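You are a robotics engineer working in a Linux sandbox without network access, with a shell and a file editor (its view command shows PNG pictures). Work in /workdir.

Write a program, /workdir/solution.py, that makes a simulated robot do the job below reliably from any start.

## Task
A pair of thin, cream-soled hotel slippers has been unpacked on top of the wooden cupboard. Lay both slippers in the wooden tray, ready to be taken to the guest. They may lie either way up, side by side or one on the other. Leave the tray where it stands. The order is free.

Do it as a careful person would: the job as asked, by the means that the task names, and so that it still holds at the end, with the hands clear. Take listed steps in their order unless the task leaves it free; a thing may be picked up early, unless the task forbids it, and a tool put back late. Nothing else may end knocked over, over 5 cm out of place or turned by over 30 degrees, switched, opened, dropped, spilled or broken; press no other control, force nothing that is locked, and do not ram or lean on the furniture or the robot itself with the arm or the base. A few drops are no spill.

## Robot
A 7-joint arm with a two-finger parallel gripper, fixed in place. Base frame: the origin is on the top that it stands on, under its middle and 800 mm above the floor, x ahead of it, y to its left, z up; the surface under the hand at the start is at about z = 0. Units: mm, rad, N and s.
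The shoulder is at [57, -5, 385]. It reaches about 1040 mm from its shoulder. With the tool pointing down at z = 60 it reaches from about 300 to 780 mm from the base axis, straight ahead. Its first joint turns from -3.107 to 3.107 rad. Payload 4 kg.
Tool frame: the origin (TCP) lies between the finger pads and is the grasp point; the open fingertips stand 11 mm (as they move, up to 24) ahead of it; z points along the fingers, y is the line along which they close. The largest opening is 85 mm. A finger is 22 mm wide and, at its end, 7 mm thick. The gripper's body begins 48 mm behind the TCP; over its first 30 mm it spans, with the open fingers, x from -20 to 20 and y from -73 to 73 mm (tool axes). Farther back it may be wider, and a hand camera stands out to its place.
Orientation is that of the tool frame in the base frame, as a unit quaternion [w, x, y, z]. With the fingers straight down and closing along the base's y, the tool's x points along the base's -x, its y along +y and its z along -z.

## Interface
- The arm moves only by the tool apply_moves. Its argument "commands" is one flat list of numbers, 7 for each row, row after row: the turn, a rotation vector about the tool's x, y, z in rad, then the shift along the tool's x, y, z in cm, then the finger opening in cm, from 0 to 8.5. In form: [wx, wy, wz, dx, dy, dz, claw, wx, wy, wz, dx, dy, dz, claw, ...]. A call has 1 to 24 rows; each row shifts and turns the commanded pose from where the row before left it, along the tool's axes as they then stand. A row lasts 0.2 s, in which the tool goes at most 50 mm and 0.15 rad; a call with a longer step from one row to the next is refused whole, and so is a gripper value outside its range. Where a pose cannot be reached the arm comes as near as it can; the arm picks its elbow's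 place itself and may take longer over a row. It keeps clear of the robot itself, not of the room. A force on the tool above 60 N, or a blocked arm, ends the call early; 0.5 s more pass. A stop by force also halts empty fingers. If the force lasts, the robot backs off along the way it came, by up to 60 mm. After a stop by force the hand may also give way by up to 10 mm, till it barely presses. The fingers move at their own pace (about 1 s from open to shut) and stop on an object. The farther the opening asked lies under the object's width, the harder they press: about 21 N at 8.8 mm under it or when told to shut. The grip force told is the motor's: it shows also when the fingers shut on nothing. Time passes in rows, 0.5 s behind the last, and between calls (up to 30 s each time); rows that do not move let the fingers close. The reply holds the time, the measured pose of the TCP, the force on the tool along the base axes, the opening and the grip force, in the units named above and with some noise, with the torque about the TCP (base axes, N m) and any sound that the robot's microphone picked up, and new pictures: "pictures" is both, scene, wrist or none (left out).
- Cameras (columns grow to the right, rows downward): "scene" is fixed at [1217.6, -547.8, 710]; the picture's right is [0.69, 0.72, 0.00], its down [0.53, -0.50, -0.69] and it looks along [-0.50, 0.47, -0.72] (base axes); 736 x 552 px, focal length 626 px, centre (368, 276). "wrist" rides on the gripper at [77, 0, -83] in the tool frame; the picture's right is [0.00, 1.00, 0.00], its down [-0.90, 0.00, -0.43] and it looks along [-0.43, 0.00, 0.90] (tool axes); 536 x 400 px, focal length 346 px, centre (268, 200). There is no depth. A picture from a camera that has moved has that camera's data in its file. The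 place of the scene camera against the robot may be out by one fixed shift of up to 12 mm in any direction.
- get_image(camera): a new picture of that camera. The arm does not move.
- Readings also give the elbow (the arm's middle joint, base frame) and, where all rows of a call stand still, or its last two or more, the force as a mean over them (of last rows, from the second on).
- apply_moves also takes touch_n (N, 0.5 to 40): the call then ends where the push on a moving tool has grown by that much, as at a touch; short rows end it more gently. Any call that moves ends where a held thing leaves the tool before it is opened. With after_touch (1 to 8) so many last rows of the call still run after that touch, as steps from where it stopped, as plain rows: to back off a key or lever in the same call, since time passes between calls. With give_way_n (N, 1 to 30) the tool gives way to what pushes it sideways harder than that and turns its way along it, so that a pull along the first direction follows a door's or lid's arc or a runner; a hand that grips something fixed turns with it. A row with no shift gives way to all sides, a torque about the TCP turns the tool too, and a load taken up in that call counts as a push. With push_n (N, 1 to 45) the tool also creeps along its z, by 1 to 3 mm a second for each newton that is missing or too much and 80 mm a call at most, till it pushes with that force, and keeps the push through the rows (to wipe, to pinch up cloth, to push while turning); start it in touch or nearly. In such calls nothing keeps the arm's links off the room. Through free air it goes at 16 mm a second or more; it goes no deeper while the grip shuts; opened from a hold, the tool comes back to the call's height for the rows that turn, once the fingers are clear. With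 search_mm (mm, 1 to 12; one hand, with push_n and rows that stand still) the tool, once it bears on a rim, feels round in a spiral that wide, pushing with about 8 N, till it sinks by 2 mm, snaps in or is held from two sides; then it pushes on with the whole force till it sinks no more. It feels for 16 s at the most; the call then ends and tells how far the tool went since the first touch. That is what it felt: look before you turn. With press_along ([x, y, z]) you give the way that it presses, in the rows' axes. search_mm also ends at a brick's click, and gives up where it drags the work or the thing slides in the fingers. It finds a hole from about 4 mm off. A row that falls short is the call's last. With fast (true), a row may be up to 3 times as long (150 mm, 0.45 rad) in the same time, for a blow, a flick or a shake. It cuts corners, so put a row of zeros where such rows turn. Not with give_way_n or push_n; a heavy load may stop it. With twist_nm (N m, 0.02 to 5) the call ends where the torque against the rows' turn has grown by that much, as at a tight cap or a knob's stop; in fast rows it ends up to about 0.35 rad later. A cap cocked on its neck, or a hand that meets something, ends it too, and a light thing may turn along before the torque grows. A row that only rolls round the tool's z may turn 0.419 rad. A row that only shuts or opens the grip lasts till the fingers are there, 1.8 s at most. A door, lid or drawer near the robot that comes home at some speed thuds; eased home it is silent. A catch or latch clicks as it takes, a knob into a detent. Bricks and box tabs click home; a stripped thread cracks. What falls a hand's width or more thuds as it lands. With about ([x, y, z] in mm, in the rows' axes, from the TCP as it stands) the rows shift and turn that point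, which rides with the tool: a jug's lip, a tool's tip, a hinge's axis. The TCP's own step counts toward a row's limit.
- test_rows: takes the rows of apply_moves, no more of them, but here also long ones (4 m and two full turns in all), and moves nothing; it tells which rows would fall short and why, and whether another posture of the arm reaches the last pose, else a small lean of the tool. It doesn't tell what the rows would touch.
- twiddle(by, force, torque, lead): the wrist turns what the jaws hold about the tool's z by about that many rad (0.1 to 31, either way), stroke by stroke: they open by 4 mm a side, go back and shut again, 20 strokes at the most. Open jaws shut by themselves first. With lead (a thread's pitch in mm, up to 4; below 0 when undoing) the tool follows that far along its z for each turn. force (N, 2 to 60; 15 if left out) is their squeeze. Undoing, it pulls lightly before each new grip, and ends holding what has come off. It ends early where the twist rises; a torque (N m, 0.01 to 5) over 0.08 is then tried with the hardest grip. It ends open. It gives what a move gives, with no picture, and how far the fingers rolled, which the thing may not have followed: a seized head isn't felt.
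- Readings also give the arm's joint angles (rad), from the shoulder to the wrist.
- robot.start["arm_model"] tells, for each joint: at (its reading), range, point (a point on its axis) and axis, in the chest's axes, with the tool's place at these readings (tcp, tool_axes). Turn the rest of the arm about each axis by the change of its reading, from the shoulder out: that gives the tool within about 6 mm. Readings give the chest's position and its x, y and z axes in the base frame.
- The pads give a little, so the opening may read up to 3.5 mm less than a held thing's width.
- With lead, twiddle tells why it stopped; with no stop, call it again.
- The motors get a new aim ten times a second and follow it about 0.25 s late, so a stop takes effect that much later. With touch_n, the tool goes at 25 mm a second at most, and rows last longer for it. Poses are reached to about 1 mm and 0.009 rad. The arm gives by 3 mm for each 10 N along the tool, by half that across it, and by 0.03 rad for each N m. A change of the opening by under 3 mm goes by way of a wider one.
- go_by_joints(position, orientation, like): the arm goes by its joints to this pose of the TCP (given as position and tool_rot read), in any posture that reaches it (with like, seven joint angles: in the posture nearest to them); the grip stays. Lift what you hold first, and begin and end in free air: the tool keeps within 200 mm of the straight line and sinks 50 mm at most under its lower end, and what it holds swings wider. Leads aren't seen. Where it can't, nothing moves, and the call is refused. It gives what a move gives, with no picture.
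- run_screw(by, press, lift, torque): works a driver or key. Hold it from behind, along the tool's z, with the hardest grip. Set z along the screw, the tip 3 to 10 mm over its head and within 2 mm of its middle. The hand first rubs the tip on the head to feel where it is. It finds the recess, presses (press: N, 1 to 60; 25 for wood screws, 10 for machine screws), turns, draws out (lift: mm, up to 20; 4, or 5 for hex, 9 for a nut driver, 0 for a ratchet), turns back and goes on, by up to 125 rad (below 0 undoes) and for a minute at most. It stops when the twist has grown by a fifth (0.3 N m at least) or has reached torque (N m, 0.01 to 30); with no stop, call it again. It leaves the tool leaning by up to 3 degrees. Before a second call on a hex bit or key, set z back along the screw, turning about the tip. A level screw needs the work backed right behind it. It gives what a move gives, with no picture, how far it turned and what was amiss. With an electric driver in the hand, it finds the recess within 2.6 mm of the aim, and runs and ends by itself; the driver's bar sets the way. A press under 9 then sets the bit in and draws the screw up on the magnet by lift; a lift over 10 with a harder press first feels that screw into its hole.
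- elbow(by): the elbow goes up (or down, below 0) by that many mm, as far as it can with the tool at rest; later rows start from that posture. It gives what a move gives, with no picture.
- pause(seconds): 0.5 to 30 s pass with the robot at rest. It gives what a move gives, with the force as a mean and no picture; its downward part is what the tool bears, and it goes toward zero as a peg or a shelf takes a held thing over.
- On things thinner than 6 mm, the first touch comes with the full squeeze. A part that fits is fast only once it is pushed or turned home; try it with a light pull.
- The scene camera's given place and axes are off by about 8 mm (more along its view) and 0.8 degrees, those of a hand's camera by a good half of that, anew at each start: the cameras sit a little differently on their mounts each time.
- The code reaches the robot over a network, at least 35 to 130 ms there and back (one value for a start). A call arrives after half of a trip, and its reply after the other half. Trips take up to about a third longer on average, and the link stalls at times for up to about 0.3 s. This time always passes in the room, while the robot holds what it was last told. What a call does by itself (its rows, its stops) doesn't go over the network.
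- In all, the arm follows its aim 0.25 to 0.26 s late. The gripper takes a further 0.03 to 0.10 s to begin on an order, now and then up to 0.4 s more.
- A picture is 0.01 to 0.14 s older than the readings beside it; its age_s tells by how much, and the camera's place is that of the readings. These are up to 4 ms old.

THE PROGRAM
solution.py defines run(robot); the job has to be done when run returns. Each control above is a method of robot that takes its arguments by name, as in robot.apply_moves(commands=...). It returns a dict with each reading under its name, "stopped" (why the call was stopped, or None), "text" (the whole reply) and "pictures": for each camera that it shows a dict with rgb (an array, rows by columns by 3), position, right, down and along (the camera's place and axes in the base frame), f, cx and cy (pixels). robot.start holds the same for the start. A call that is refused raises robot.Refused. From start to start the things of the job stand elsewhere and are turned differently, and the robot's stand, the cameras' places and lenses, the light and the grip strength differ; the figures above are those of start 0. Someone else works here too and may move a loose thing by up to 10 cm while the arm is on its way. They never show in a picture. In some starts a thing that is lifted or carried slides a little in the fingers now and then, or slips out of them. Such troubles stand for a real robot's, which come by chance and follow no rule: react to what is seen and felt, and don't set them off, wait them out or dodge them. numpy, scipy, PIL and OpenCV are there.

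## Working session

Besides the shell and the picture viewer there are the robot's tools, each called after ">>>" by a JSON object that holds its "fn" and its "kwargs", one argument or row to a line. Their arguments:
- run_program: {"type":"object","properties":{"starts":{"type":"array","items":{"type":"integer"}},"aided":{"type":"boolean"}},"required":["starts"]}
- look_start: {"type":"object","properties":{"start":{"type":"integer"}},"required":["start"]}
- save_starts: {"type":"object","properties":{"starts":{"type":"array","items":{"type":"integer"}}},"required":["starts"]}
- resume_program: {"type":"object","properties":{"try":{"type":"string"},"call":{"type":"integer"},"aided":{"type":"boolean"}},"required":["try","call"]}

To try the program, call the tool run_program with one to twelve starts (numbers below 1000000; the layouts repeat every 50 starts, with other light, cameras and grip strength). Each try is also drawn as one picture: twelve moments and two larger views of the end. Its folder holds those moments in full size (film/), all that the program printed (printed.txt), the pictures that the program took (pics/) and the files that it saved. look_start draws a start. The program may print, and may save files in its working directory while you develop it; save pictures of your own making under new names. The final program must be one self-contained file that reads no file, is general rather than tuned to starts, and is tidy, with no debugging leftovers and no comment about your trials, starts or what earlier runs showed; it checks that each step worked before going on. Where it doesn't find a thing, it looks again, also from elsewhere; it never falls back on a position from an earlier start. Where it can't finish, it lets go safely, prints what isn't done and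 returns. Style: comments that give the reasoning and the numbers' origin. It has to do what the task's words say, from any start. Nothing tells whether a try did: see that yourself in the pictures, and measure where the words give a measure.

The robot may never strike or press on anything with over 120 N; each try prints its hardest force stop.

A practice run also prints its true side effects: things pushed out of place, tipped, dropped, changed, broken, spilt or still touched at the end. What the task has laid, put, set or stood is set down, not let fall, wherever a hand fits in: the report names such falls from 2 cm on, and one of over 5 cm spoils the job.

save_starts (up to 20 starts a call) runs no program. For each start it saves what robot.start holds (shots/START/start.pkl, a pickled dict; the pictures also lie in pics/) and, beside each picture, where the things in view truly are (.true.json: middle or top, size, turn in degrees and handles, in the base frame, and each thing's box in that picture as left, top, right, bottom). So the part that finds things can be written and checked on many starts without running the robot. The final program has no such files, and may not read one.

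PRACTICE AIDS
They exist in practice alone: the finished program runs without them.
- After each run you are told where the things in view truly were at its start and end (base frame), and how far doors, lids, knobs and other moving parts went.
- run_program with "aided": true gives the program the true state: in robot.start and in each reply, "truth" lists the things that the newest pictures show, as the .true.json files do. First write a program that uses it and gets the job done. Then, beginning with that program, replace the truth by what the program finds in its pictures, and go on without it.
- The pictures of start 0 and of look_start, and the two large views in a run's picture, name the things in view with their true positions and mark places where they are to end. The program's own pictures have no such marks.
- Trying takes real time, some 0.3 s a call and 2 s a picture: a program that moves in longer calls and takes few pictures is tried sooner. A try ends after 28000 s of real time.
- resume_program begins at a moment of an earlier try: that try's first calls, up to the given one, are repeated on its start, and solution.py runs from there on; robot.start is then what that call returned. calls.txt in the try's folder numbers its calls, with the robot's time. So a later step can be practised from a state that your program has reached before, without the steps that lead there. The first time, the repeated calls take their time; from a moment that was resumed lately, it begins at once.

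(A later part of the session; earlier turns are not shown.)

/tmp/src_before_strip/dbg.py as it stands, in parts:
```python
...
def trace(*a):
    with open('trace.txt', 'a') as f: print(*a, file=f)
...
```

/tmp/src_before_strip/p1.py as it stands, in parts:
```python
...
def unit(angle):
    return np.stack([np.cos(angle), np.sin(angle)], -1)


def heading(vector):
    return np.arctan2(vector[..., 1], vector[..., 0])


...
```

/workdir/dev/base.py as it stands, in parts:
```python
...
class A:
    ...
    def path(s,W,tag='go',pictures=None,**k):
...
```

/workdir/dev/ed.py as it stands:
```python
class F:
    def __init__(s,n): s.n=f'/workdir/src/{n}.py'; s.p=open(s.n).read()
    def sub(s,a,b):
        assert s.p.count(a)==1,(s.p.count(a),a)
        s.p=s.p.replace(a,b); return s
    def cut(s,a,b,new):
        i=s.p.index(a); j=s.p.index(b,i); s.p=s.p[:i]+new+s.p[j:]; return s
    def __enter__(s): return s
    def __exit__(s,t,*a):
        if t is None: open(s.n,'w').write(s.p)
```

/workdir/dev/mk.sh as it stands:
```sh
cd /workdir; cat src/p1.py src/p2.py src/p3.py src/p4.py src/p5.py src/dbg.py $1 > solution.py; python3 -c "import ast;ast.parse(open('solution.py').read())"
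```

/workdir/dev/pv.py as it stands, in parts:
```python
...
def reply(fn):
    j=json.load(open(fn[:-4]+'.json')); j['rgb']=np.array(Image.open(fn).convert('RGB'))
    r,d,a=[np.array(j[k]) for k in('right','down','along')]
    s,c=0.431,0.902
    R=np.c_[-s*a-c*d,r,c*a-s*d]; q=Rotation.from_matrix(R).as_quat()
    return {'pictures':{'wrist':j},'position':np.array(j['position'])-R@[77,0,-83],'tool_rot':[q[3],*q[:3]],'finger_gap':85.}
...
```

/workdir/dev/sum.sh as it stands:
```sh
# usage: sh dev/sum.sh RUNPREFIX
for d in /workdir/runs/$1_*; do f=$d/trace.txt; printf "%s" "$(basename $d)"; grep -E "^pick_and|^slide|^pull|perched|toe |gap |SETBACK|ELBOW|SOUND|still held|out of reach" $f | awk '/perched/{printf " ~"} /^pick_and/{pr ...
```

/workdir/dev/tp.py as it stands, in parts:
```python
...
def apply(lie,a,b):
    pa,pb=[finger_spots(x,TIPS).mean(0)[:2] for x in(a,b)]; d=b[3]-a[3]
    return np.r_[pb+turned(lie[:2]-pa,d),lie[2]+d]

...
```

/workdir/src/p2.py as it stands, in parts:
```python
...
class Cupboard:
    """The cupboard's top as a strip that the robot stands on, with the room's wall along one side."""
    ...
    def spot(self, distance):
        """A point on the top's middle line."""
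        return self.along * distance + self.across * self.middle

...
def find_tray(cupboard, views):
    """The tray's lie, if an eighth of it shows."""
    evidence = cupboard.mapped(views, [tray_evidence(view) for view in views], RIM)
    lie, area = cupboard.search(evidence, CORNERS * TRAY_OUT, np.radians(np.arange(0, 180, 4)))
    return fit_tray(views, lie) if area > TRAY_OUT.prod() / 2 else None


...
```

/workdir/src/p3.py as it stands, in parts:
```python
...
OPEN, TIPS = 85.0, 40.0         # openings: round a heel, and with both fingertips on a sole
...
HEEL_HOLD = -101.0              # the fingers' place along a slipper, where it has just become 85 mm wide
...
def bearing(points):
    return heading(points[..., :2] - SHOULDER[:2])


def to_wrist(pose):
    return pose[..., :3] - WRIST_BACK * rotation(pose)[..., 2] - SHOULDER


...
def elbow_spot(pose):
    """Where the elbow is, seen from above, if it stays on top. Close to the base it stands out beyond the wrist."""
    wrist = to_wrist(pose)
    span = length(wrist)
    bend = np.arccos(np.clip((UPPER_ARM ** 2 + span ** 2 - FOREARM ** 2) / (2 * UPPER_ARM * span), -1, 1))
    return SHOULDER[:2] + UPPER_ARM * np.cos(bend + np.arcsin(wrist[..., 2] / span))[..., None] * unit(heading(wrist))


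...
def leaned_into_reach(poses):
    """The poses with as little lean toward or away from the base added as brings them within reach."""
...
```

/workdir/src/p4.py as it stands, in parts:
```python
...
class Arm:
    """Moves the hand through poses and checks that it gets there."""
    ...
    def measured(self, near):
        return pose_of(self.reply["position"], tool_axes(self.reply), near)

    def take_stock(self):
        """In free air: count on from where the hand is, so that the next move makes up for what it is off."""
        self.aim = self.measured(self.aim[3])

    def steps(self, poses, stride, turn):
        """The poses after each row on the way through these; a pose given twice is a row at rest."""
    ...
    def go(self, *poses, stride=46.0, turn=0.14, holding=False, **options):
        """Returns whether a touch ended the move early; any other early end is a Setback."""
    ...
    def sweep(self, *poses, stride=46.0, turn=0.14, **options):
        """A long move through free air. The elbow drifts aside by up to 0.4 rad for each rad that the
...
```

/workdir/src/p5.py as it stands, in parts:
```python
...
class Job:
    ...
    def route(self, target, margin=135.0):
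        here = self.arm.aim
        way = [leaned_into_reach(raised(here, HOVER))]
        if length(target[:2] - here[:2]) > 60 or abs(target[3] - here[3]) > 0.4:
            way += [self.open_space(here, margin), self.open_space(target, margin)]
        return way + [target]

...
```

>>> {"fn": "run_program", "kwargs": {
  "starts": [234,241,209,240]
}}

```text
start 234: the program ran to its end; ended at 286 s after 174 calls; force stops 0; side effects: none; picture: runs/028_start234/film.png
truly, at the start (base frame, mm): grey-edged slipper middle [362.0, -78.0, 6.0]; tea tray top [970.0, -6.0, 9.0], turned -74.0 degrees; grey-edged slipper middle [358.0, 69.0, 6.0]
truly, at the end (base frame, mm): grey-edged slipper middle [944.0, -33.0, 22.0]; tea tray top [970.0, -6.0, 9.0], turned -74.0 degrees; grey-edged slipper middle [972.0, 5.0, 15.0]
truly, parts that move: top amenity cupboard drawer slides from 0 (shut) to 308 (open) mm: 0 at the start, 0 to 0 on the way, 0 at the end; middle amenity cupboard drawer slides from 0 (shut) to 308 (open) mm: 0 at the start, 0 to 0 on the way, 0 at the end; left amenity cupboard door turns from 0 (shut) to 108 (open) degrees: 0 at the start, 0 to 0 on the way, 0 at the end
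Trying again: stopped in row 8: the arm was blocked; the commanded pose is now the measured one.
Both slippers lie in the tray.

start 241: the program ran to its end; ended at 214 s after 121 calls; force stops 0; side effects: none; picture: runs/028_start241/film.png
truly, at the start (base frame, mm): grey-edged slipper middle [362.0, -28.0, 6.0]; tea tray top [997.0, 35.0, 9.0], turned -49.0 degrees; grey-edged slipper middle [358.0, 119.0, 6.0]
truly, at the end (base frame, mm): grey-edged slipper middle [1007.0, 48.0, 22.0]; tea tray top [997.0, 35.0, 9.0], turned -49.0 degrees; grey-edged slipper middle [974.0, 14.0, 15.0]
truly, parts that move: top amenity cupboard drawer slides from 0 (shut) to 308 (open) mm: 0 at the start, 0 to 0 on the way, 0 at the end; middle amenity cupboard drawer slides from 0 (shut) to 308 (open) mm: 0 at the start, 0 to 0 on the way, 0 at the end
Both slippers lie in the tray.

start 209: the program ran to its end; ended at 176 s after 102 calls; force stops 0; side effects: none; picture: runs/028_start209/film.png
truly, at the start (base frame, mm): grey-edged slipper middle [362.0, -28.0, 6.0]; tea tray top [643.0, 39.0, 9.0], turned -93.0 degrees; grey-edged slipper middle [355.0, 119.0, 6.0]; wooden tray middle [643.0, 39.0, 31.0], turned -93.0 degrees
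truly, at the end (base frame, mm): grey-edged slipper middle [639.0, 43.0, 15.0]; tea tray top [647.0, 39.0, 9.0], turned -93.0 degrees; grey-edged slipper middle [678.0, 77.0, 23.0]; wooden tray middle [647.0, 39.0, 31.0], turned -93.0 degrees
truly, parts that move: top amenity cupboard drawer slides from 0 (shut) to 308 (open) mm: 0 at the start, 0 to 0 on the way, 0 at the end; left amenity cupboard door turns from 0 (shut) to 108 (open) degrees: 0 at the start, 0 to 0 on the way, 0 at the end; middle amenity cupboard drawer slides from 0 (shut) to 308 (open) mm: 0 at the start, 0 to 0 on the way, 0 at the end
Both slippers lie in the tray.

start 240: the program ran to its end; ended at 292 s after 171 calls; force stops 0; side effects: none; picture: runs/028_start240/film.png
truly, at the start (base frame, mm): grey-edged slipper middle [334.0, 32.0, 6.0]; tea tray top [614.0, 125.0, 13.0], turned 7.0 degrees; grey-edged slipper middle [160.0, 103.0, 8.0]; wooden tray middle [615.0, 125.0, 35.0], turned 7.0 degrees
truly, at the end (base frame, mm): grey-edged slipper middle [648.0, 120.0, 23.0]; tea tray top [612.0, 127.0, 9.0], turned 7.0 degrees; grey-edged slipper middle [562.0, 141.0, 15.0]; wooden tray middle [612.0, 127.0, 31.0], turned 7.0 degrees
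truly, parts that move: top amenity cupboard drawer slides from 0 (shut) to 308 (open) mm: 0 at the start, 0 to 0 on the way, 0 at the end; left amenity cupboard door turns from 0 (shut) to 108 (open) degrees: 0 at the start, 0 to 0 on the way, 0 at the end; middle amenity cupboard drawer slides from 0 (shut) to 308 (open) mm: 0 at the start, 0 to 0 on the way, 0 at the end
Both slippers lie in the tray.
```

```bash
cd /workdir && grep -v "^      h" runs/028_start234/trace.txt | cut -c1-170; grep -E "q3|ELBOW" runs/028_start2{41,09,40}/trace.txt | cut -d: -f2 | cut -c1-80 | paste - - | head -70
```

```text
      q3 0.72 > 0.54 in 1.2 s [-0.4  0.2  0.1]
      q3 0.43 > 0.43 in 0.8 s [ 0.5  0.1 -0.2]
      q3 0.32 > 0.32 in 0.9 s [0.6 0.1 0.1]
      q3 0.24 > 0.25 in 0.9 s [-0.8 -0.4 -0.2]
t 21 q [ 0.   0.7  0.   0.9 -0.1  0.9  0. ] tray (968 -2 106) out (368 70 -177) (351 -79 8) in
pick_and_lay [367.6  70.3 182.9] [468.4  75.3  11.    2.8  -0.   -0. ]
   close [2.1 0.1] z 10 sole 79/79
   down [-0.3 -0.1  0.2] [-0.4, 1.7, 1.7] True
   gap 79.3 19.6 [-2.6, 0.5, 8.4]
   toe 191 slope 4 behind 114
      q3 -0.17 > -0.17 in 0.9 s [0.6 0.4 0.4]
      q3 -0.27 > -0.27 in 0.8 s [-0.3  0.   0.4]
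      q3 -0.36 > -0.26 in 1.1 s [-0.8  0.8 -0.1]
      q3 -0.24 > -0.24 in 0.9 s [ 0.9 -0.1 -1.2]
   tray change [ 0.5 -0.2 -0.1]
   toe 303 slope 30 behind 123
   laid [-1.   0.4  6.4] False [-0.3, 0.3, -0.2] 76.3
   open 85.1 0.1
      q3 -0.30 > -0.08 in 1.4 s [-0.4  1.3  0.7]
      q3 0.24 > 0.24 in 0.9 s [-0.9  0.2  0.2]
      q3 0.26 > 0.26 in 0.9 s [ 0.2 -0.4 -0.6]
      q3 0.23 > 0.23 in 0.8 s [ 0.6  2.8 -1.7]
t 101 q [ 0.3  0.2  0.2  1.8 -0.1  1.1  0.1] tray (968 -2 106) out (351 -78 8) in (965 14 -55)
slide [350.7 -78.4   7.9] [395.7 -93.4  31.5  22.9   0.    0. ]
   close [ 3.6 -0.9] z 10 sole 85/85
   press level 0.0 [-0.7, -0.3, 1.9]
   slid [-4.7, 2.0, 8.4] [-2.6  0.8  2.9]
      q3 0.17 > 0.17 in 0.9 s [-0.6 -0.9 -1.4]
      q3 0.16 > 0.16 in 0.9 s [-0.7  0.6  0.5]
      q3 0.19 > 0.19 in 0.9 s [-0.   1.5 -0.3]
t 136 q [ 0.1  0.8  0.2  0.8 -0.2  1.   0.1] tray (968 -2 106) out (393 -91 22) in (965 14 -55)
pick_and_lay [392.8 -90.6  21.9] [ 299.1 -128.3   11.    21.9    0.     0. ]
   close [-0.8 -1.9] z 8 sole 32/32
   down [ 0.4 -0.6 -0.1] [-0.1, -0.5, 1.1] True
   gap 78.7 19.7 [1.1, -0.9, 9.1]
   toe 199 slope 6 behind 111
      q3 -0.19 > -0.19 in 0.9 s [-0.3  0.8 -0.6]
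      q3 0.44 > 0.44 in 0.8 s [ 0.6 -0.1  0. ]
      ELBOW 69 nominal 149 [ 1.   0.5  0.7  2.4 -0.3  0.4 -0.9] t 169.5
      q3 0.68 > 0.56 in 1.3 s [ 0.6 -0.2  0.3]
      ELBOW 48 nominal 140 [ 1.   0.5  0.7  2.2 -0.2  0.5 -1.3] t 173.0
   stop: stopped in row 8: the arm was blocked; the commanded pose is now the measured one
      q3 0.55 > 0.29 in 1.6 s [-0.1  0.5 -0.1]
      q3 -0.25 > -0.25 in 0.8 s [-0.  -0.6  0.1]
      q3 -0.56 > -0.38 in 1.6 s [ 0.2 -0.2 -0.6]
   laid [-0.1  0.7  6.9] False [0.0, 0.6, 0.6] 76.2
   open 85.1 0.0
SETBACK stopped in row 8: the arm was blocked; the commanded pose is now the measured one
      q3 -0.17 > -0.17 in 0.8 s [ 0.5 -0.   0.1]
      q3 -0.21 > -0.21 in 0.9 s [-0.8 -1.2  1.1]
t 207 q [-0.1  0.8 -0.1  0.8  0.1  1.  -0. ] tray (969 -2 106) out (405 -85 22) in (965 14 -55)
pick_and_lay [404.6 -84.5  22.1] [ 311.1 -122.5   11.    22.1    0.     0. ]
      q3 -0.23 > -0.23 in 0.9 s [ 0.4  1.9 -0.5]
   close [ 2.2 -1. ] z 12 sole 30/30
   down [-0.1  0.8 -0.1] [-0.1, 0.1, 0.6] True
   gap 79.1 19.8 [-0.6, 0.0, 8.4]
   toe 207 slope 8 behind 111
      q3 -0.37 > -0.37 in 0.8 s [ 0.4 -1.   0.6]
      q3 0.35 > 0.35 in 0.9 s [0.2 1.3 0.7]
      q3 0.51 > 0.22 in 1.6 s [ 0.4 -0.6 -1.1]
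      q3 0.21 > 0.21 in 0.9 s [-0.3 -0.5  0.4]
      q3 0.26 > 0.26 in 0.9 s [-0.2 -0.2 -1. ]
   tray change [ 1.   0.  -0.3]
   toe 260 slope 20 behind 120
   laid [0.5 0.9 5.9] False [-0.2, -0.1, -0.6] 76.4
   open 85.3 0.0
      q3 -0.22 > -0.22 in 0.9 s [-1.2 -0.6  0.2]
      q3 -0.30 > -0.30 in 0.9 s [-0.8  1.9 -1.4]
t 286 q [-0.2  0.3 -0.3  1.8  0.1  1.1 -0.1] tray (968 -2 106) out in (941 -25 -72) (966 14 -55)
      q3 -1.20 > -0.61 in 2.0 s [ 0.1 -0.2 -0.5]	      q3 -0.50 > -0.50 in 1.1 s [-0.1 -0.2  0.7]
      q3 -0.39 > -0.39 in 0.9 s [-0.1 -0.1 -0.4]	      q3 -0.31 > -0.31 in 0.9 s [0.8 0.3 0.2]
      q3 -0.21 > -0.21 in 0.9 s [-0.7  0.2  0. ]	      q3 -0.26 > 0.01 in 1.4 s [-0.8 -1.1  0.9]
      q3 -0.17 > -0.17 in 0.9 s [ 0.8  0.1 -0.6]	      q3 -0.23 > -0.23 in 0.9 s [-1.2 -0.2 -0.1]
      q3 -0.25 > -0.25 in 0.9 s [-0.   0.5 -1.4]	      q3 -0.28 > -0.06 in 1.4 s [ 0.9 -0.7  0.6]
      q3 0.25 > 0.25 in 0.8 s [-0.   0.8 -0.2]	      q3 0.30 > 0.30 in 0.9 s [ 1.2 -0.2  0.2]
      q3 0.27 > 0.27 in 0.9 s [-1.  -0.6  0.4]	      q3 0.27 > 0.27 in 0.9 s [ 0.1  0.7 -0.9]
      q3 0.30 > 0.30 in 0.9 s [ 0.5 -0.7 -0.9]	      q3 0.26 > 0.26 in 0.8 s [-0.2 -0.1  0.8]
      q3 0.60 > 0.35 in 2.0 s [0.6 0.7 0.1]	      q3 0.19 > 0.20 in 0.8 s [ 0.2 -0.7  0.2]
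      q3 0.16 > 0.16 in 0.9 s [-0.7 -0.1  0.3]	      q3 0.21 > 0.21 in 1.0 s [-1.2  1.4 -0.9]
      q3 -0.24 > -0.24 in 0.9 s [ 1.  -1.8  0.5]	      q3 -0.39 > -0.39 in 1.0 s [ 0.1  0.4 -1.7]
      q3 -0.42 > -0.42 in 0.9 s [ 0.3 -0.2  1.1]	      q3 -0.40 > -0.15 in 1.4 s [-1.4  0.7  0.7]
      q3 -0.17 > -0.17 in 1.2 s [-0.6 -1.   0.1]	      q3 -0.23 > -0.23 in 0.9 s [1.  0.7 2.2]
      q3 -0.30 > -0.30 in 0.9 s [-0.3 -1.  -0.7]	      q3 -0.41 > -0.28 in 1.2 s [ 1.4  2.5 -1.9]
      q3 -0.29 > -0.06 in 1.4 s [-0.3 -0.9 -0.1]	      q3 0.16 > 0.16 in 0.9 s [-0.9  1.7  2.4]
      q3 0.22 > 0.22 in 0.9 s [ 1.  -0.6 -1. ]	      q3 0.18 > 0.18 in 0.9 s [ 2.5  2.8 -2.4]
      q3 0.29 > 0.29 in 0.9 s [ 1.2 -0.   0.2]	      q3 0.44 > 0.26 in 1.3 s [-0.6  0.3  1.3]
      q3 0.27 > 0.27 in 0.9 s [-0.2 -0.5  0.2]	      q3 0.34 > 0.11 in 1.4 s [-1.7  2.4 -2.3]
      q3 -0.17 > -0.17 in 0.9 s [ 0.8 -0.6 -0.6]	      q3 -0.21 > -0.21 in 0.9 s [-0.6  0.1  0.8]
      q3 -0.33 > -0.33 in 1.0 s [-1.3  1.2 -3.2]	      q3 -1.12 > -0.32 in 2.4 s [-0.1  0.9 -0.5]
      q3 -0.21 > -0.21 in 0.9 s [-0.3 -1.   0.7]	      q3 0.17 > 0.17 in 0.9 s [-0.1  0.5 -0.9]
      q3 0.16 > 0.16 in 0.9 s [ 0.6 -1.1 -0.7]	      q3 0.62 > 0.39 in 1.4 s [2.4 0.5 0.6]
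      q3 0.43 > 0.43 in 0.9 s [-0.7  0.1 -0.3]	      q3 0.43 > 0.43 in 0.9 s [ 0.6 -0.2  0.2]
      q3 0.42 > 0.42 in 0.9 s [-0.2  0.1 -0.3]	      q3 0.45 > 0.45 in 0.9 s [-1.6 -0.9 -1. ]
      q3 0.18 > 0.18 in 0.9 s [ 2.7  1.2 -2.4]	      q3 0.36 > 0.15 in 1.4 s [ 0.2 -0.8 -0.1]
      q3 0.16 > 0.16 in 0.9 s [0.1 3.2 1.8]	      ELBOW 62 nominal 96 [ 0.7  0.9  0.2  2.5  0.4 -0.2  0.8] t 201.3
      q3 0.17 > 0.17 in 1.0 s [ 1.4 -0.5  2.6]	      q3 -0.15 > -0.15 in 0.9 s [-2.7  0.1  0.7]
      q3 -0.45 > -0.26 in 1.3 s [ 0.3 -0.6  0.3]	      q3 -0.18 > -0.18 in 0.9 s [ 0.6  0.7 -0.2]
      q3 0.42 > 0.20 in 1.4 s [-1.4 -0.6  1.2]	      q3 0.32 > 0.32 in 0.9 s [-2.  -0.8  1.7]
      q3 0.30 > 0.30 in 0.9 s [ 1.9 -2.9 -0.8]	
```

```bash
cd /workdir && cat > dev/gbj.py <<'E'


def run(robot):
    arm = Arm(robot)
    print(robot.start["arm_model"])
    def show(tag):
        r = arm.reply
        print(tag, "t %.1f" % r["t"], np.round(r["joint angles"], 2), "elbow", r["elbow"], "nom", elbow_spot(arm.aim), "off", arm.measured(arm.aim[3]) - arm.aim)
    def fix(q3=0.0):
        q = np.array(arm.reply["joint angles"])
        like = q.copy()
        like[0], like[2] = heading(to_wrist(arm.aim)), q3
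        like[4] = 0
        like[6] = arm.aim[3] - like[0]
        try:
            arm.reply = robot.go_by_joints(position=arm.reply["position"], orientation=arm.reply["tool_rot"], like=like.tolist())
            print(arm.reply["text"][:300])
        except robot.Refused as e:
            print("refused", e)
        show("fixed")
        arm.take_stock()
    np.set_printoptions(precision=2)
    show("start")
    def P(x, y, h): return np.r_[x, y, 180, h, np.radians(12) * unit(h)]
    arm.go(P(420, -100, 0.1)); show("a"); fix()
    arm.go(P(330, -100, 0.1)); show("b")
    arm.go(P(330, 0, 0.0)); show("c")
    arm.go(P(350, 60, -0.6)); show("d"); fix()
    arm.go(P(386, 80, -1.1)); show("e"); fix()
    arm.go(P(500, 80, -1.1)); show("f"); fix(-0.3)
    arm.go(P(500, 40, -2.4)); show("g"); fix()
    arm.go(P(500, 0, 0)); show("h")
    arm.go(P(500, 0, 2.4)); show("i"); fix()
E
sh dev/mk.sh dev/gbj.py
```

```text
(no output)
```

>>> {"fn": "run_program", "kwargs": {
  "starts": [0],
  "aided": true
}}

```text
start 0: the program crashed; ended at 14 s after 4 calls; force stops 0; side effects: none; picture: runs/029_start0/film.png
truly, at the start (base frame, mm): grey-edged slipper middle [312.0, -78.0, 6.0]; tea tray top [879.0, 2.0, 9.0], turned 136.0 degrees; grey-edged slipper middle [308.0, 69.0, 6.0]; wooden tray middle [879.0, 2.0, 31.0], turned 136.0 degrees; top amenity cupboard drawer middle [500.0, -46.0, -170.0], slid to 0.0 (shut 0.0, open 308.0)
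truly, at the end (base frame, mm): grey-edged slipper middle [312.0, -78.0, 6.0]; tea tray top [879.0, 2.0, 9.0], turned 136.0 degrees; grey-edged slipper middle [308.0, 69.0, 6.0]; top amenity cupboard drawer middle [500.0, -46.0, -170.0], slid to 0.0 (shut 0.0, open 308.0)
truly, parts that move: top amenity cupboard drawer slides from 0 (shut) to 308 (open) mm: 0 at the start, 0 to 0 on the way, 0 at the end
{'at': [-0.49271, 0.89151, -1.08455, 1.47341, 0.80617, 1.26432, 2.45847], 'range': [[-3.05433, 3.05433], [-2.19911, 2.19911], [-3.05433, 3.05433], [0.03491, 2.53073], [-3.05433, 3.05433], [-2.04204, 2.04204], [-3.05433, 3.05433]], 'point': [[60.0, 0.0, -128.3], [57.5, -4.7, 0.0], [198.7, -87.8, 132.2], [341.2, -160.9, 268.8], [493.7, -31.3, 210.5], [572.1, 32.6, 178.6], [572.1, 32.7, 11.2]], 'axis': [[0.0, 0.0, 1.0], [0.473, 0.8811, 0.0], [-0.6855, 0.368, -0.6283], [-0.2684, 0.6744, 0.6879], [-0.7403, -0.6013, 0.3007], [-0.6306, 0.7761, -0.0006], [-0.0012, -0.0002, 1.0]], 'slides': [False, False, False, False, False, False, False], 'tcp': [572.3, 32.8, -130.9], 'tool_axes': [[-1.0, 0.0008, -0.0012], [0.0008, 1.0, 0.0002], [0.0012, 0.0002, -1.0]]}
start t 0.0 [-0.49  0.89 -1.08  1.47  0.81  1.26  2.46] elbow [340.4, -159.7, 653.3] nom [304.47  15.63] off [0. 0. 0. 0. 0. 0.]
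a t 5.0 [-0.6   0.46 -0.32  2.25  0.22  0.26  0.22] elbow [212.1, -109.4, 760.4] nom [228.51 -60.59] off [ 0.   0.9  0.7 -0.   0.   0. ]
t: 6.8
position: [420.1, -99.4, 180.6]
tool_rot: [-0.005, 0.993, 0.05, 0.105]
contact_force: [-0.6, -0.2, -0.2]
wrist_torque: [0.0, 0.0, -0.01]
finger_gap: 84.9
grip_force: 0.2
joint angles: [-0.473, 0.443, -0.159, 2.253, -0.08, 0.258, 0.513]
elbow: [216.9, -86.9, 766.7]
chest position: [0.1, -0.1, 
fixed t 6.8 [-0.47  0.44 -0.16  2.25 -0.08  0.26  0.51] elbow [216.9, -86.9, 766.7] nom [228.51 -60.59] off [ 0.1  0.6  0.6  0.   0.  -0. ]
b t 7.8 [-0.72  0.35 -0.3   2.51 -0.09  0.12  0.64] elbow [160.9, -96.6, 778.3] nom [183.08 -63.59] off [-1.2   2.2   0.9   0.    0.01 -0.  ]
Traceback (most recent call last):
  File "solution.py", line 1511, in run
    arm.go(P(330, 0, 0.0)); show("c")
    ~~~~~~^^^^^^^^^^^^^^^^
  File "solution.py", line 1000, in go
    raise Setback(stopped or "a pose was out of reach")
<run_path>.Setback: a pose was out of reach
```

```bash
cd /workdir && cat > dev/gbj.py <<'E'


def posture(model, joints, elbow_aside=0.0):
    pass

def run(robot):
    from scipy.optimize import least_squares
    arm = Arm(robot)
    M = robot.start["arm_model"]
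    def fk(q):
        pts = np.array([M["point"][3], M["tcp"]] + list(np.array(M["tcp"]) + 200 * np.array(M["tool_axes"])))
        for i in range(6, -1, -1):
            R = Rotation.from_rotvec(np.array(M["axis"][i]) * (q[i] - M["at"][i]))
            new = R.apply(pts - M["point"][i]) + M["point"][i]
            pts[(0 if i < 3 else 1):] = new[(0 if i < 3 else 1):]
        return pts
    def show(tag):
        r = arm.reply
        print(tag, "t %.1f" % r["t"], np.round(r["joint angles"], 2), "elbow", r["elbow"], "nom", elbow_spot(arm.aim), "off", arm.measured(arm.aim[3]) - arm.aim)
    def fix(q3=0.0):
        q = np.array(arm.reply["joint angles"])
        goal = fk(q)[1:]
        like = least_squares(lambda x: np.r_[(fk(x)[1:] - goal).ravel(), 100 * (x[2] - q3), 0.5 * (x - q)], q).x
        try:
            arm.reply = robot.go_by_joints(position=arm.reply["position"], orientation=arm.reply["tool_rot"], like=like.tolist())
        except robot.Refused as e:
            print("refused", e)
        print("   like", like)
        show("   fixed")
        arm.take_stock()
    np.set_printoptions(precision=2)
    show("start")
    def P(x, y, h): return leaned_into_reach(np.r_[x, y, 180, h, np.radians(12) * unit(h)])
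    arm.go(P(420, -100, 0.1)); show("a"); fix()
    arm.go(P(330, -100, 0.1)); show("b")
    arm.go(P(330, 0, 0.0)); show("c")
    arm.go(P(350, 60, -0.6)); show("d"); fix()
    arm.go(P(386, 80, -1.1)); show("e"); fix()
    arm.go(P(500, 80, -1.1)); show("f"); fix(-0.3)
    arm.go(P(500, 40, -2.4)); show("g"); fix()
    arm.go(P(500, 0, 0)); show("h")
    arm.go(P(500, 0, 2.4)); show("i"); fix()
E
sh dev/mk.sh dev/gbj.py
```

```text
(no output)
```

>>> {"fn": "run_program", "kwargs": {
  "starts": [0],
  "aided": true
}}

```text
start 0: the program ran to its end; ended at 38 s after 15 calls; force stops 0; side effects: none; picture: runs/030_start0/film.png
truly, at the start (base frame, mm): grey-edged slipper middle [312.0, -78.0, 6.0]; tea tray top [879.0, 2.0, 9.0], turned 136.0 degrees; grey-edged slipper middle [308.0, 69.0, 6.0]; wooden tray middle [879.0, 2.0, 31.0], turned 136.0 degrees; top amenity cupboard drawer middle [500.0, -46.0, -170.0], slid to 0.0 (shut 0.0, open 308.0)
truly, at the end (base frame, mm): grey-edged slipper middle [312.0, -78.0, 6.0]; tea tray top [879.0, 2.0, 9.0], turned 136.0 degrees; grey-edged slipper middle [308.0, 69.0, 6.0]; top amenity cupboard drawer middle [500.0, -46.0, -170.0], slid to 0.0 (shut 0.0, open 308.0); wooden tray middle [879.0, 2.0, 31.0], turned 136.0 degrees
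truly, parts that move: top amenity cupboard drawer slides from 0 (shut) to 308 (open) mm: 0 at the start, 0 to 0 on the way, 0 at the end
  15.63] off [0. 0. 0. 0. 0. 0.]
a t 5.2 [-0.59  0.46 -0.32  2.25  0.22  0.26  0.2 ] elbow [214.1, -108.4, 760.4] nom [228.51 -60.59] off [-0.2   1.3  -0.3  -0.01  0.   -0.  ]
   like [-0.35  0.44 -0.    2.26 -0.34  0.27  0.76]
   fixed t 7.8 [-0.35  0.44 -0.01  2.26 -0.33  0.26  0.75] elbow [224.9, -66.9, 767.7] nom [228.51 -60.59] off [-0.3  1.6 -0.7 -0.  -0.  -0. ]
b t 8.8 [-0.59  0.34 -0.14  2.48 -0.35  0.18  0.89] elbow [169.9, -81.6, 779.3] nom [184.84 -63.89] off [-1.3   1.8   0.7  -0.    0.01 -0.  ]
c t 10.2 [ 0.2   0.32  0.23  2.49 -0.3   0.24  0.3 ] elbow [190.8, 18.2, 784.6] nom [193.86   0.  ] off [-2.    0.5  -0.6  -0.    0.   -0.01]
d t 11.8 [ 0.92  0.41  0.7   2.46 -0.42  0.24 -0.48] elbow [170.1, 134.0, 770.2] nom [198.91  56.49] off [ 0.3   1.1   0.2  -0.    0.01  0.  ]
   like [ 0.39  0.36  0.    2.44  0.67  0.28 -1.63]
   fixed t 16.1 [ 0.38  0.36 -0.01  2.44  0.68  0.29 -1.65] elbow [202.2, 50.1, 779.7] nom [198.91  56.49] off [ 0.3   0.8   0.   -0.    0.01 -0.  ]
e t 17.5 [ 0.44  0.45  0.02  2.22  0.42  0.49 -1.9 ] elbow [229.3, 74.5, 765.6] nom [228.27  77.86] off [-1.    0.5   0.   -0.    0.    0.01]
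   like [ 0.43  0.45  0.    2.22  0.44  0.5  -1.92]
   fixed t 18.4 [ 0.42  0.45 -0.    2.22  0.44  0.5  -1.92] elbow [227.8, 68.5, 766.2] nom [228.27  77.86] off [-1.    0.3   0.2   0.    0.    0.01]
f t 19.8 [ 0.3   0.61 -0.04  1.87  0.37  0.67 -1.72] elbow [295.1, 64.5, 729.4] nom [288.    76.23] off [-0.4  -0.1  -1.   -0.   -0.01 -0.  ]
   like [ 0.12  0.64 -0.3   1.86  0.59  0.73 -1.92]
   fixed t 21.2 [ 0.12  0.64 -0.3   1.86  0.58  0.74 -1.9 ] elbow [307.1, 20.8, 720.3] nom [288.    76.23] off [-0.2  -0.6  -0.9  -0.   -0.01 -0.  ]
g t 23.9 [ 0.15  0.7  -0.02  1.66  0.15  0.96 -2.67] elbow [329.5, 35.6, 705.4] nom [329.21  46.1 ] off [ 0.2   0.2   0.5  -0.01  0.    0.01]
   like [ 0.16  0.7  -0.    1.66  0.13  0.96 -2.66]
   fixed t 24.8 [ 0.17  0.7   0.    1.66  0.13  0.96 -2.65] elbow [329.9, 41.1, 705.0] nom [329.21  46.1 ] off [ 0.1  0.2  0.4 -0.   0.   0. ]
h t 29.1 [-0.43  0.61 -0.6   2.05  0.79  0.48 -0.74] elbow [275.1, -106.3, 733.1] nom [270.33   0.  ] off [ 0.2  0.5 -0.2  0.  -0.   0. ]
i t 33.3 [-0.74  1.15 -1.31  1.64  0.93  1.31  1.66] elbow [338.8, -265.1, 562.6] nom [329.28 -24.01] off [-0.6   0.3   0.5  -0.   -0.    0.01]
   like [-0.1   0.7  -0.    1.67 -0.16  0.95  2.6 ]
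   fixed t 37.5 [-0.09  0.7   0.    1.67 -0.16  0.96  2.59] elbow [325.5, -30.7, 704.3] nom [329.28 -24.01] off [-0.1  0.4  1.  -0.  -0.   0. ]
```

```bash
cd /workdir && python3 - <<'E'
import sys; sys.path.insert(0,'dev')
from ed import F
with F('p1') as f:
    f.sub("from scipy import ndimage\n","from scipy import ndimage, optimize\n")
with F('p4') as f:
    f.sub('''        self.robot, self.reply, self.opening = robot, robot.start, OPEN
''','''        self.robot, self.reply, self.opening = robot, robot.start, OPEN
        self.wall_side = 0
''')
    f.cut('''    def sweep(self''','''

def view_pose''','''    def sweep(self, *poses, stride=46.0, turn=0.14, **options):
        """A long move through free air. The elbow drifts aside as the hand twists, so it is seen to every half rad."""
        way = np.array([self.aim, *self.steps(poses, stride, turn)])
        twist = np.cumsum(np.abs(np.diff(way[:, 3] - bearing(way))))
        for part in np.split(way[1:], np.flatnonzero(np.diff(twist // 0.5)) + 1):
            if self.go(*part, stride=stride, turn=turn, **options):
                return True
            self.set_elbow(-0.25 * self.wall_side)
        return False

    def tool_points(self, joints):
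        """The TCP and three points 200 mm out along the tool's axes, by the arm's model."""
        model = self.robot.start["arm_model"]
        points = model["tcp"] + np.vstack([np.zeros(3), 200 * np.array(model["tool_axes"])])
        for point, axis, angle in reversed(list(zip(model["point"], model["axis"], joints - model["at"]))):
            points = Rotation.from_rotvec(angle * np.array(axis)).apply(points - point) + point
        return points

    def set_elbow(self, angle):
        """With the hand at rest, turn the third joint to this angle; at zero the elbow is on top."""
        joints = np.array(self.reply["joint angles"])
        if abs(joints[2] - angle) < 0.35:
            return
        # The last joint is kept 0.3 rad short of its limits, so that the hand can still turn.
        low, high = np.transpose(self.robot.start["arm_model"]["range"]) + np.outer([0.3, -0.3], np.arange(7) == 6)
        here = self.tool_points(joints)
        like = optimize.least_squares(lambda q: np.r_[(self.tool_points(q) - here).ravel(), 20 * (q[2] - angle), (q - joints) / 2],
                                      np.clip(joints, low, high), bounds=(low, high)).x
        if abs(like[2] - joints[2]) > 0.2:
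            with contextlib.suppress(self.robot.Refused):
                before = self.reply["t"]
                trace("      q3 %.2f to %.2f" % (joints[2], like[2]), end="")
                self.reply = self.robot.go_by_joints(position=self.reply["position"], orientation=self.reply["tool_rot"],
                                                     like=like.tolist())
                trace(" > %.2f in %.1f s" % (self.reply["joint angles"][2], self.reply["t"] - before), self.measured(self.aim[3])[:3] - self.aim[:3], self.reply["stopped"] or "")
                self.take_stock()
''')
with F('p1') as f:
    f.sub("import functools\n","import contextlib\nimport functools\n")
with F('dbg') as f:
    f.sub("def trace(*a):","def trace(*a, **k):"); f.sub("print(*a, file=f)","print(*a, file=f, **k)"); f.sub("< 75:","< 90:")
with F('p5') as f:
    f.sub('''        self.arm.sweep(*self.route(target, margin), target)
''','''        self.arm.sweep(*self.route(target, margin)[:-1])
        self.arm.go(target, target)
''')
    f.sub('''        self.tray = find_tray(self.cupboard, [scene])
''','''        self.tray, self.arm.wall_side = find_tray(self.cupboard, [scene]), self.cupboard.wall_side
''')
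    f.sub('''        self.cupboard = Cupboard(views, self.cupboard.angle)
''','''        self.cupboard = Cupboard(views, self.cupboard.angle)
        self.arm.wall_side = self.cupboard.wall_side
''')
    f.sub('''            way[1:1] = [np.r_[self.cupboard.spot(430), lie[2] + share * turn] for share in (0.1, 0.9)]
''','''            way[1:1] = [self.turning_lie(lie[2] + share * turn) for share in (0.1, 0.3, 0.5, 0.7, 0.9)]
''')
    f.sub('''    def carry(self, hold''','''    def turning_lie(self, turn):
        """Over the top's middle, with the heel and so the hand kept 430 mm from the base and off the room's wall."""
        top, forward = self.cupboard, unit(turn)
        wallward = top.wall_side * top.across
        return np.r_[top.spot(430 - HEEL_HOLD * max(forward @ top.along, 0)) + 50 * min(forward @ wallward, 0) * wallward, turn]

    def carry(self, hold''')
E
sh dev/mk.sh
```

```text
(no output)
```

>>> {"fn": "run_program", "kwargs": {
  "starts": [234,284,241,240,206,224]
}}

```text
start 234: the program ran to its end; ended at 234 s after 129 calls; force stops 0; side effects: none; picture: runs/031_start234/film.png
truly, at the start (base frame, mm): grey-edged slipper middle [362.0, -78.0, 6.0]; tea tray top [970.0, -6.0, 9.0], turned -74.0 degrees; grey-edged slipper middle [358.0, 69.0, 6.0]
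truly, at the end (base frame, mm): grey-edged slipper middle [943.0, -33.0, 22.0]; tea tray top [970.0, -6.0, 9.0], turned -74.0 degrees; grey-edged slipper middle [973.0, 6.0, 15.0]
truly, parts that move: top amenity cupboard drawer slides from 0 (shut) to 308 (open) mm: 0 at the start, 0 to 0 on the way, 0 at the end; middle amenity cupboard drawer slides from 0 (shut) to 308 (open) mm: 0 at the start, 0 to 0 on the way, 0 at the end; left amenity cupboard door turns from 0 (shut) to 108 (open) degrees: 0 at the start, 0 to 0 on the way, 0 at the end
Both slippers lie in the tray.

start 284: the program ran to its end; ended at 202 s after 111 calls; force stops 0; side effects: none; picture: runs/031_start284/film.png
truly, at the start (base frame, mm): grey-edged slipper middle [362.0, -78.0, 6.0]; tea tray top [970.0, -6.0, 9.0], turned -74.0 degrees; grey-edged slipper middle [358.0, 69.0, 6.0]; top amenity cupboard drawer middle [550.0, -47.0, -170.0], slid to 0.0 (shut 0.0, open 308.0)
truly, at the end (base frame, mm): grey-edged slipper middle [939.0, -12.0, 22.0]; tea tray top [970.0, -6.0, 9.0], turned -74.0 degrees; grey-edged slipper middle [986.0, 8.0, 15.0]
truly, parts that move: top amenity cupboard drawer slides from 0 (shut) to 308 (open) mm: 0 at the start, 0 to 0 on the way, 0 at the end; middle amenity cupboard drawer slides from 0 (shut) to 308 (open) mm: 0 at the start, 0 to 0 on the way, 0 at the end; left amenity cupboard door turns from 0 (shut) to 108 (open) degrees: 0 at the start, 0 to 0 on the way, 0 at the end
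Both slippers lie in the tray.

start 241: the program ran to its end; ended at 198 s after 105 calls; force stops 0; side effects: none; picture: runs/031_start241/film.png
truly, at the start (base frame, mm): grey-edged slipper middle [362.0, -28.0, 6.0]; tea tray top [997.0, 35.0, 9.0], turned -49.0 degrees; grey-edged slipper middle [358.0, 119.0, 6.0]
truly, at the end (base frame, mm): grey-edged slipper middle [1008.0, 54.0, 20.0]; tea tray top [997.0, 35.0, 9.0], turned -49.0 degrees; grey-edged slipper middle [972.0, 10.0, 15.0]
truly, parts that move: top amenity cupboard drawer slides from 0 (shut) to 308 (open) mm: 0 at the start, 0 to 0 on the way, 0 at the end; middle amenity cupboard drawer slides from 0 (shut) to 308 (open) mm: 0 at the start, 0 to 0 on the way, 0 at the end
Both slippers lie in the tray.

start 240: the program ran to its end; ended at 283 s after 162 calls; force stops 0; side effects: none; picture: runs/031_start240/film.png
truly, at the start (base frame, mm): grey-edged slipper middle [334.0, 32.0, 6.0]; tea tray top [614.0, 125.0, 13.0], turned 7.0 degrees; grey-edged slipper middle [160.0, 103.0, 8.0]; wooden tray middle [615.0, 125.0, 35.0], turned 7.0 degrees
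truly, at the end (base frame, mm): grey-edged slipper middle [652.0, 129.0, 23.0]; tea tray top [615.0, 129.0, 9.0], turned 7.0 degrees; grey-edged slipper middle [573.0, 140.0, 15.0]; wooden tray middle [615.0, 129.0, 31.0], turned 7.0 degrees
truly, parts that move: top amenity cupboard drawer slides from 0 (shut) to 308 (open) mm: 0 at the start, 0 to 0 on the way, 0 at the end; left amenity cupboard door turns from 0 (shut) to 108 (open) degrees: 0 at the start, 0 to 0 on the way, 0 at the end
Both slippers lie in the tray.

start 206: the program ran to its end; ended at 239 s after 137 calls; force stops 0; side effects: none; picture: runs/031_start206/film.png
truly, at the start (base frame, mm): grey-edged slipper middle [326.0, -36.0, 6.0]; tea tray top [600.0, 39.0, 13.0], turned 104.0 degrees; grey-edged slipper middle [329.0, 125.0, 6.0]; wooden tray middle [600.0, 39.0, 35.0], turned 104.0 degrees; top amenity cupboard drawer middle [550.0, 3.0, -170.0], slid to 0.0 (shut 0.0, open 308.0)
truly, at the end (base frame, mm): grey-edged slipper middle [611.0, 17.0, 15.0]; tea tray top [600.0, 35.0, 9.0], turned 104.0 degrees; grey-edged slipper middle [567.0, 79.0, 23.0]; wooden tray middle [600.0, 35.0, 31.0], turned 104.0 degrees
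truly, parts that move: top amenity cupboard drawer slides from 0 (shut) to 308 (open) mm: 0 at the start, 0 to 0 on the way, 0 at the end; left amenity cupboard door turns from 0 (shut) to 108 (open) degrees: 0 at the start, 0 to 0 on the way, 0 at the end; middle amenity cupboard drawer slides from 0 (shut) to 308 (open) mm: 0 at the start, 0 to 0 on the way, 0 at the end
Both slippers lie in the tray.

start 224: the program ran to its end; ended at 203 s after 108 calls; force stops 0; side effects: none; picture: runs/031_start224/film.png
truly, at the start (base frame, mm): grey-edged slipper middle [28.0, 362.0, 6.0]; tea tray top [-21.0, 897.0, 9.0], turned -70.0 degrees; grey-edged slipper middle [-119.0, 358.0, 6.0]
truly, at the end (base frame, mm): grey-edged slipper middle [-40.0, 889.0, 24.0]; tea tray top [-21.0, 897.0, 9.0], turned -70.0 degrees; grey-edged slipper middle [-49.0, 887.0, 15.0]
truly, parts that move: top amenity cupboard drawer slides from 0 (shut) to 308 (open) mm: 0 at the start, 0 to 0 on the way, 0 at the end; middle amenity cupboard drawer slides from 0 (shut) to 308 (open) mm: 0 at the start, 0 to 0 on the way, 0 at the end
Both slippers lie in the tray.
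```

```bash
cd /workdir && sh dev/sum.sh 031 | cut -c1-300; grep -hE "q3|ELBOW" runs/031_start2{34,40,06}/trace.txt | cut -c1-90 | paste - - | head -60; cat runs/031_*/trace.txt | grep -c "q3"; cat runs/031_*/trace.txt | grep "q3" | grep -v " > " | head;  grep -h "laid" runs/031*/trace.txt; grep -c perched runs/031*/trace.txt
```

```text
031_start206 P(28) 198 180 U S P(29) 301 297
031_start224 P(21) 215 182 S P(20) 215 223
031_start234 P(18) 207 301 S S P(19) 207 274
031_start240 S P E88(28) 243 235 U S P(31) 217 214
031_start241 P(23) 215 301 S P(22) 172 239
031_start284 P(19) 217 304 S P(19) 199 269
      q3 0.72 to -0.13 > -0.11 in 2.9 s [ 0.4  0.  -0.8] 	      q3 -0.66 to -0.25 > -0.26 in 1.9 s [-0.6  0.4  0.1] 
      q3 0.27 to -0.25 > -0.26 in 2.4 s [ 1.3  0.2 -0.9] 	      q3 -0.63 to -0.25 > -0.23 in 1.9 s [0.3 0.3 0.7] 
      q3 -1.11 to -0.25 > -0.27 in 3.1 s [-0.1  0.1  0.1] 	      q3 0.10 to -0.25 > -0.24 in 1.8 s [-0.2  0.2 -1. ] 
      q3 0.25 to -0.25 > -0.23 in 2.1 s [ 0.4  0.2 -2.5] 	      ELBOW 88 nominal 86 [ 0.6  0.9  0.   2.4  0.1 -0.2 -0.9] t 83.8
      q3 -0.90 to -0.25 > -0.25 in 3.2 s [-0.2  0.4  1.2] 	      q3 0.35 to -0.25 > -0.24 in 3.1 s [ 2.1 -1.7 -2. ] 
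      q3 0.74 to -0.18 > -0.13 in 3.0 s [ 0.9 -0.8 -0.2] 	      q3 -0.70 to -0.25 > -0.25 in 2.1 s [-1.5  1.3  1. ] 
24
      q3 -0.62 to -0.25t 106 q [ 1.5  0.5 -0.6  1.5  0.3  1.2 -0.3] tray (-23 895 109) out (29 349 97) in (-47 875 108)
      q3 -0.61 to -0.25t 139 q [ 1.5  0.8 -0.5  0.9  0.4  1.  -0.2] tray (-23 895 109) out (31 436 97) in (-47 875 108)
      q3 -0.60 to -0.25t 203 q [ 1.5  0.5 -0.6  1.5  0.3  1.2 -0.2] tray (-23 895 109) out in (-39 879 109)
   laid [ 0.6 -2.   9.9] True [0.8, -0.4, 0.4] 72.9
   laid [-0.3 -1.5 13.7] True [-0.3, -0.7, 1.4] 72.9
   laid [1.  2.5 5.2] False [0.1, 0.7, -0.9] 76.7
   laid [0.4 1.3 8.2] True [0.5, 0.5, 0.2] 76.5
   laid [-0.5  0.7  5.2] False [1.0, -0.2, 0.3] 76.9
   laid [0.8 0.5 5.8] False [1.0, -1.0, 0.3] 76.7
   laid [1.4 1.6 7.7] False [-0.9, -1.0, 2.5] 70.8
   laid [ 0.7  0.5 14.1] True [0.4, -0.3, 1.0] 72.1
   laid [ 1.4 -0.8  6.2] False [-0.1, -0.5, 0.4] 74.8
   laid [ 1.1 -0.4  7.8] False [0.5, -0.6, 0.7] 73.5
   laid [ 1.3 -0.2  3.9] False [0.0, 0.9, -0.5] 77.1
   laid [1.6 0.1 6.4] False [0.0, -1.2, -0.2] 76.2
runs/031_start206/trace.txt:0
runs/031_start224/trace.txt:0
runs/031_start234/trace.txt:0
runs/031_start240/trace.txt:0
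runs/031_start241/trace.txt:0
runs/031_start284/trace.txt:0
```

```bash
cd /workdir && grep -n -i -B1 -A1 "refus" runs/031_start224/calls.txt | head; grep -n "go_by" runs/031_start224/calls.txt; cat >> src/dbg.py <<'E'
_init = Arm.__init__
def _logged(self, robot):
    _init(self, robot)
    gbj = robot.go_by_joints
    def f(**k):
        try: return gbj(**k)
        except robot.Refused as e:
            trace(" REFUSED", e); raise
    robot.go_by_joints = f
Arm.__init__ = _logged
E
tail -c 600 src/dbg.py; sh dev/mk.sh
```

```text
18:18 31.0 s go_by_joints
22:22 37.4 s go_by_joints
39:39 68.3 s go_by_joints
           cv2.polylines(im, [np.int32(v.project(at_height(laid(SOLE, s), z)) * 16)], True, (255, 0, 255), 1, shift=4)
        for p in perched: cv2.polylines(im, [np.int32(v.project(sole_at(SOLE, p)) * 16)], True, (255, 0, 0), 1, shift=4)
        ims.append(im)
    cv2.imwrite('s%02d.jpg' % len(LOG), np.hstack(ims)[:, :, ::-1])
_init = Arm.__init__
def _logged(self, robot):
    _init(self, robot)
    gbj = robot.go_by_joints
    def f(**k):
        try: return gbj(**k)
        except robot.Refused as e:
            trace(" REFUSED", e); raise
    robot.go_by_joints = f
Arm.__init__ = _logged
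```

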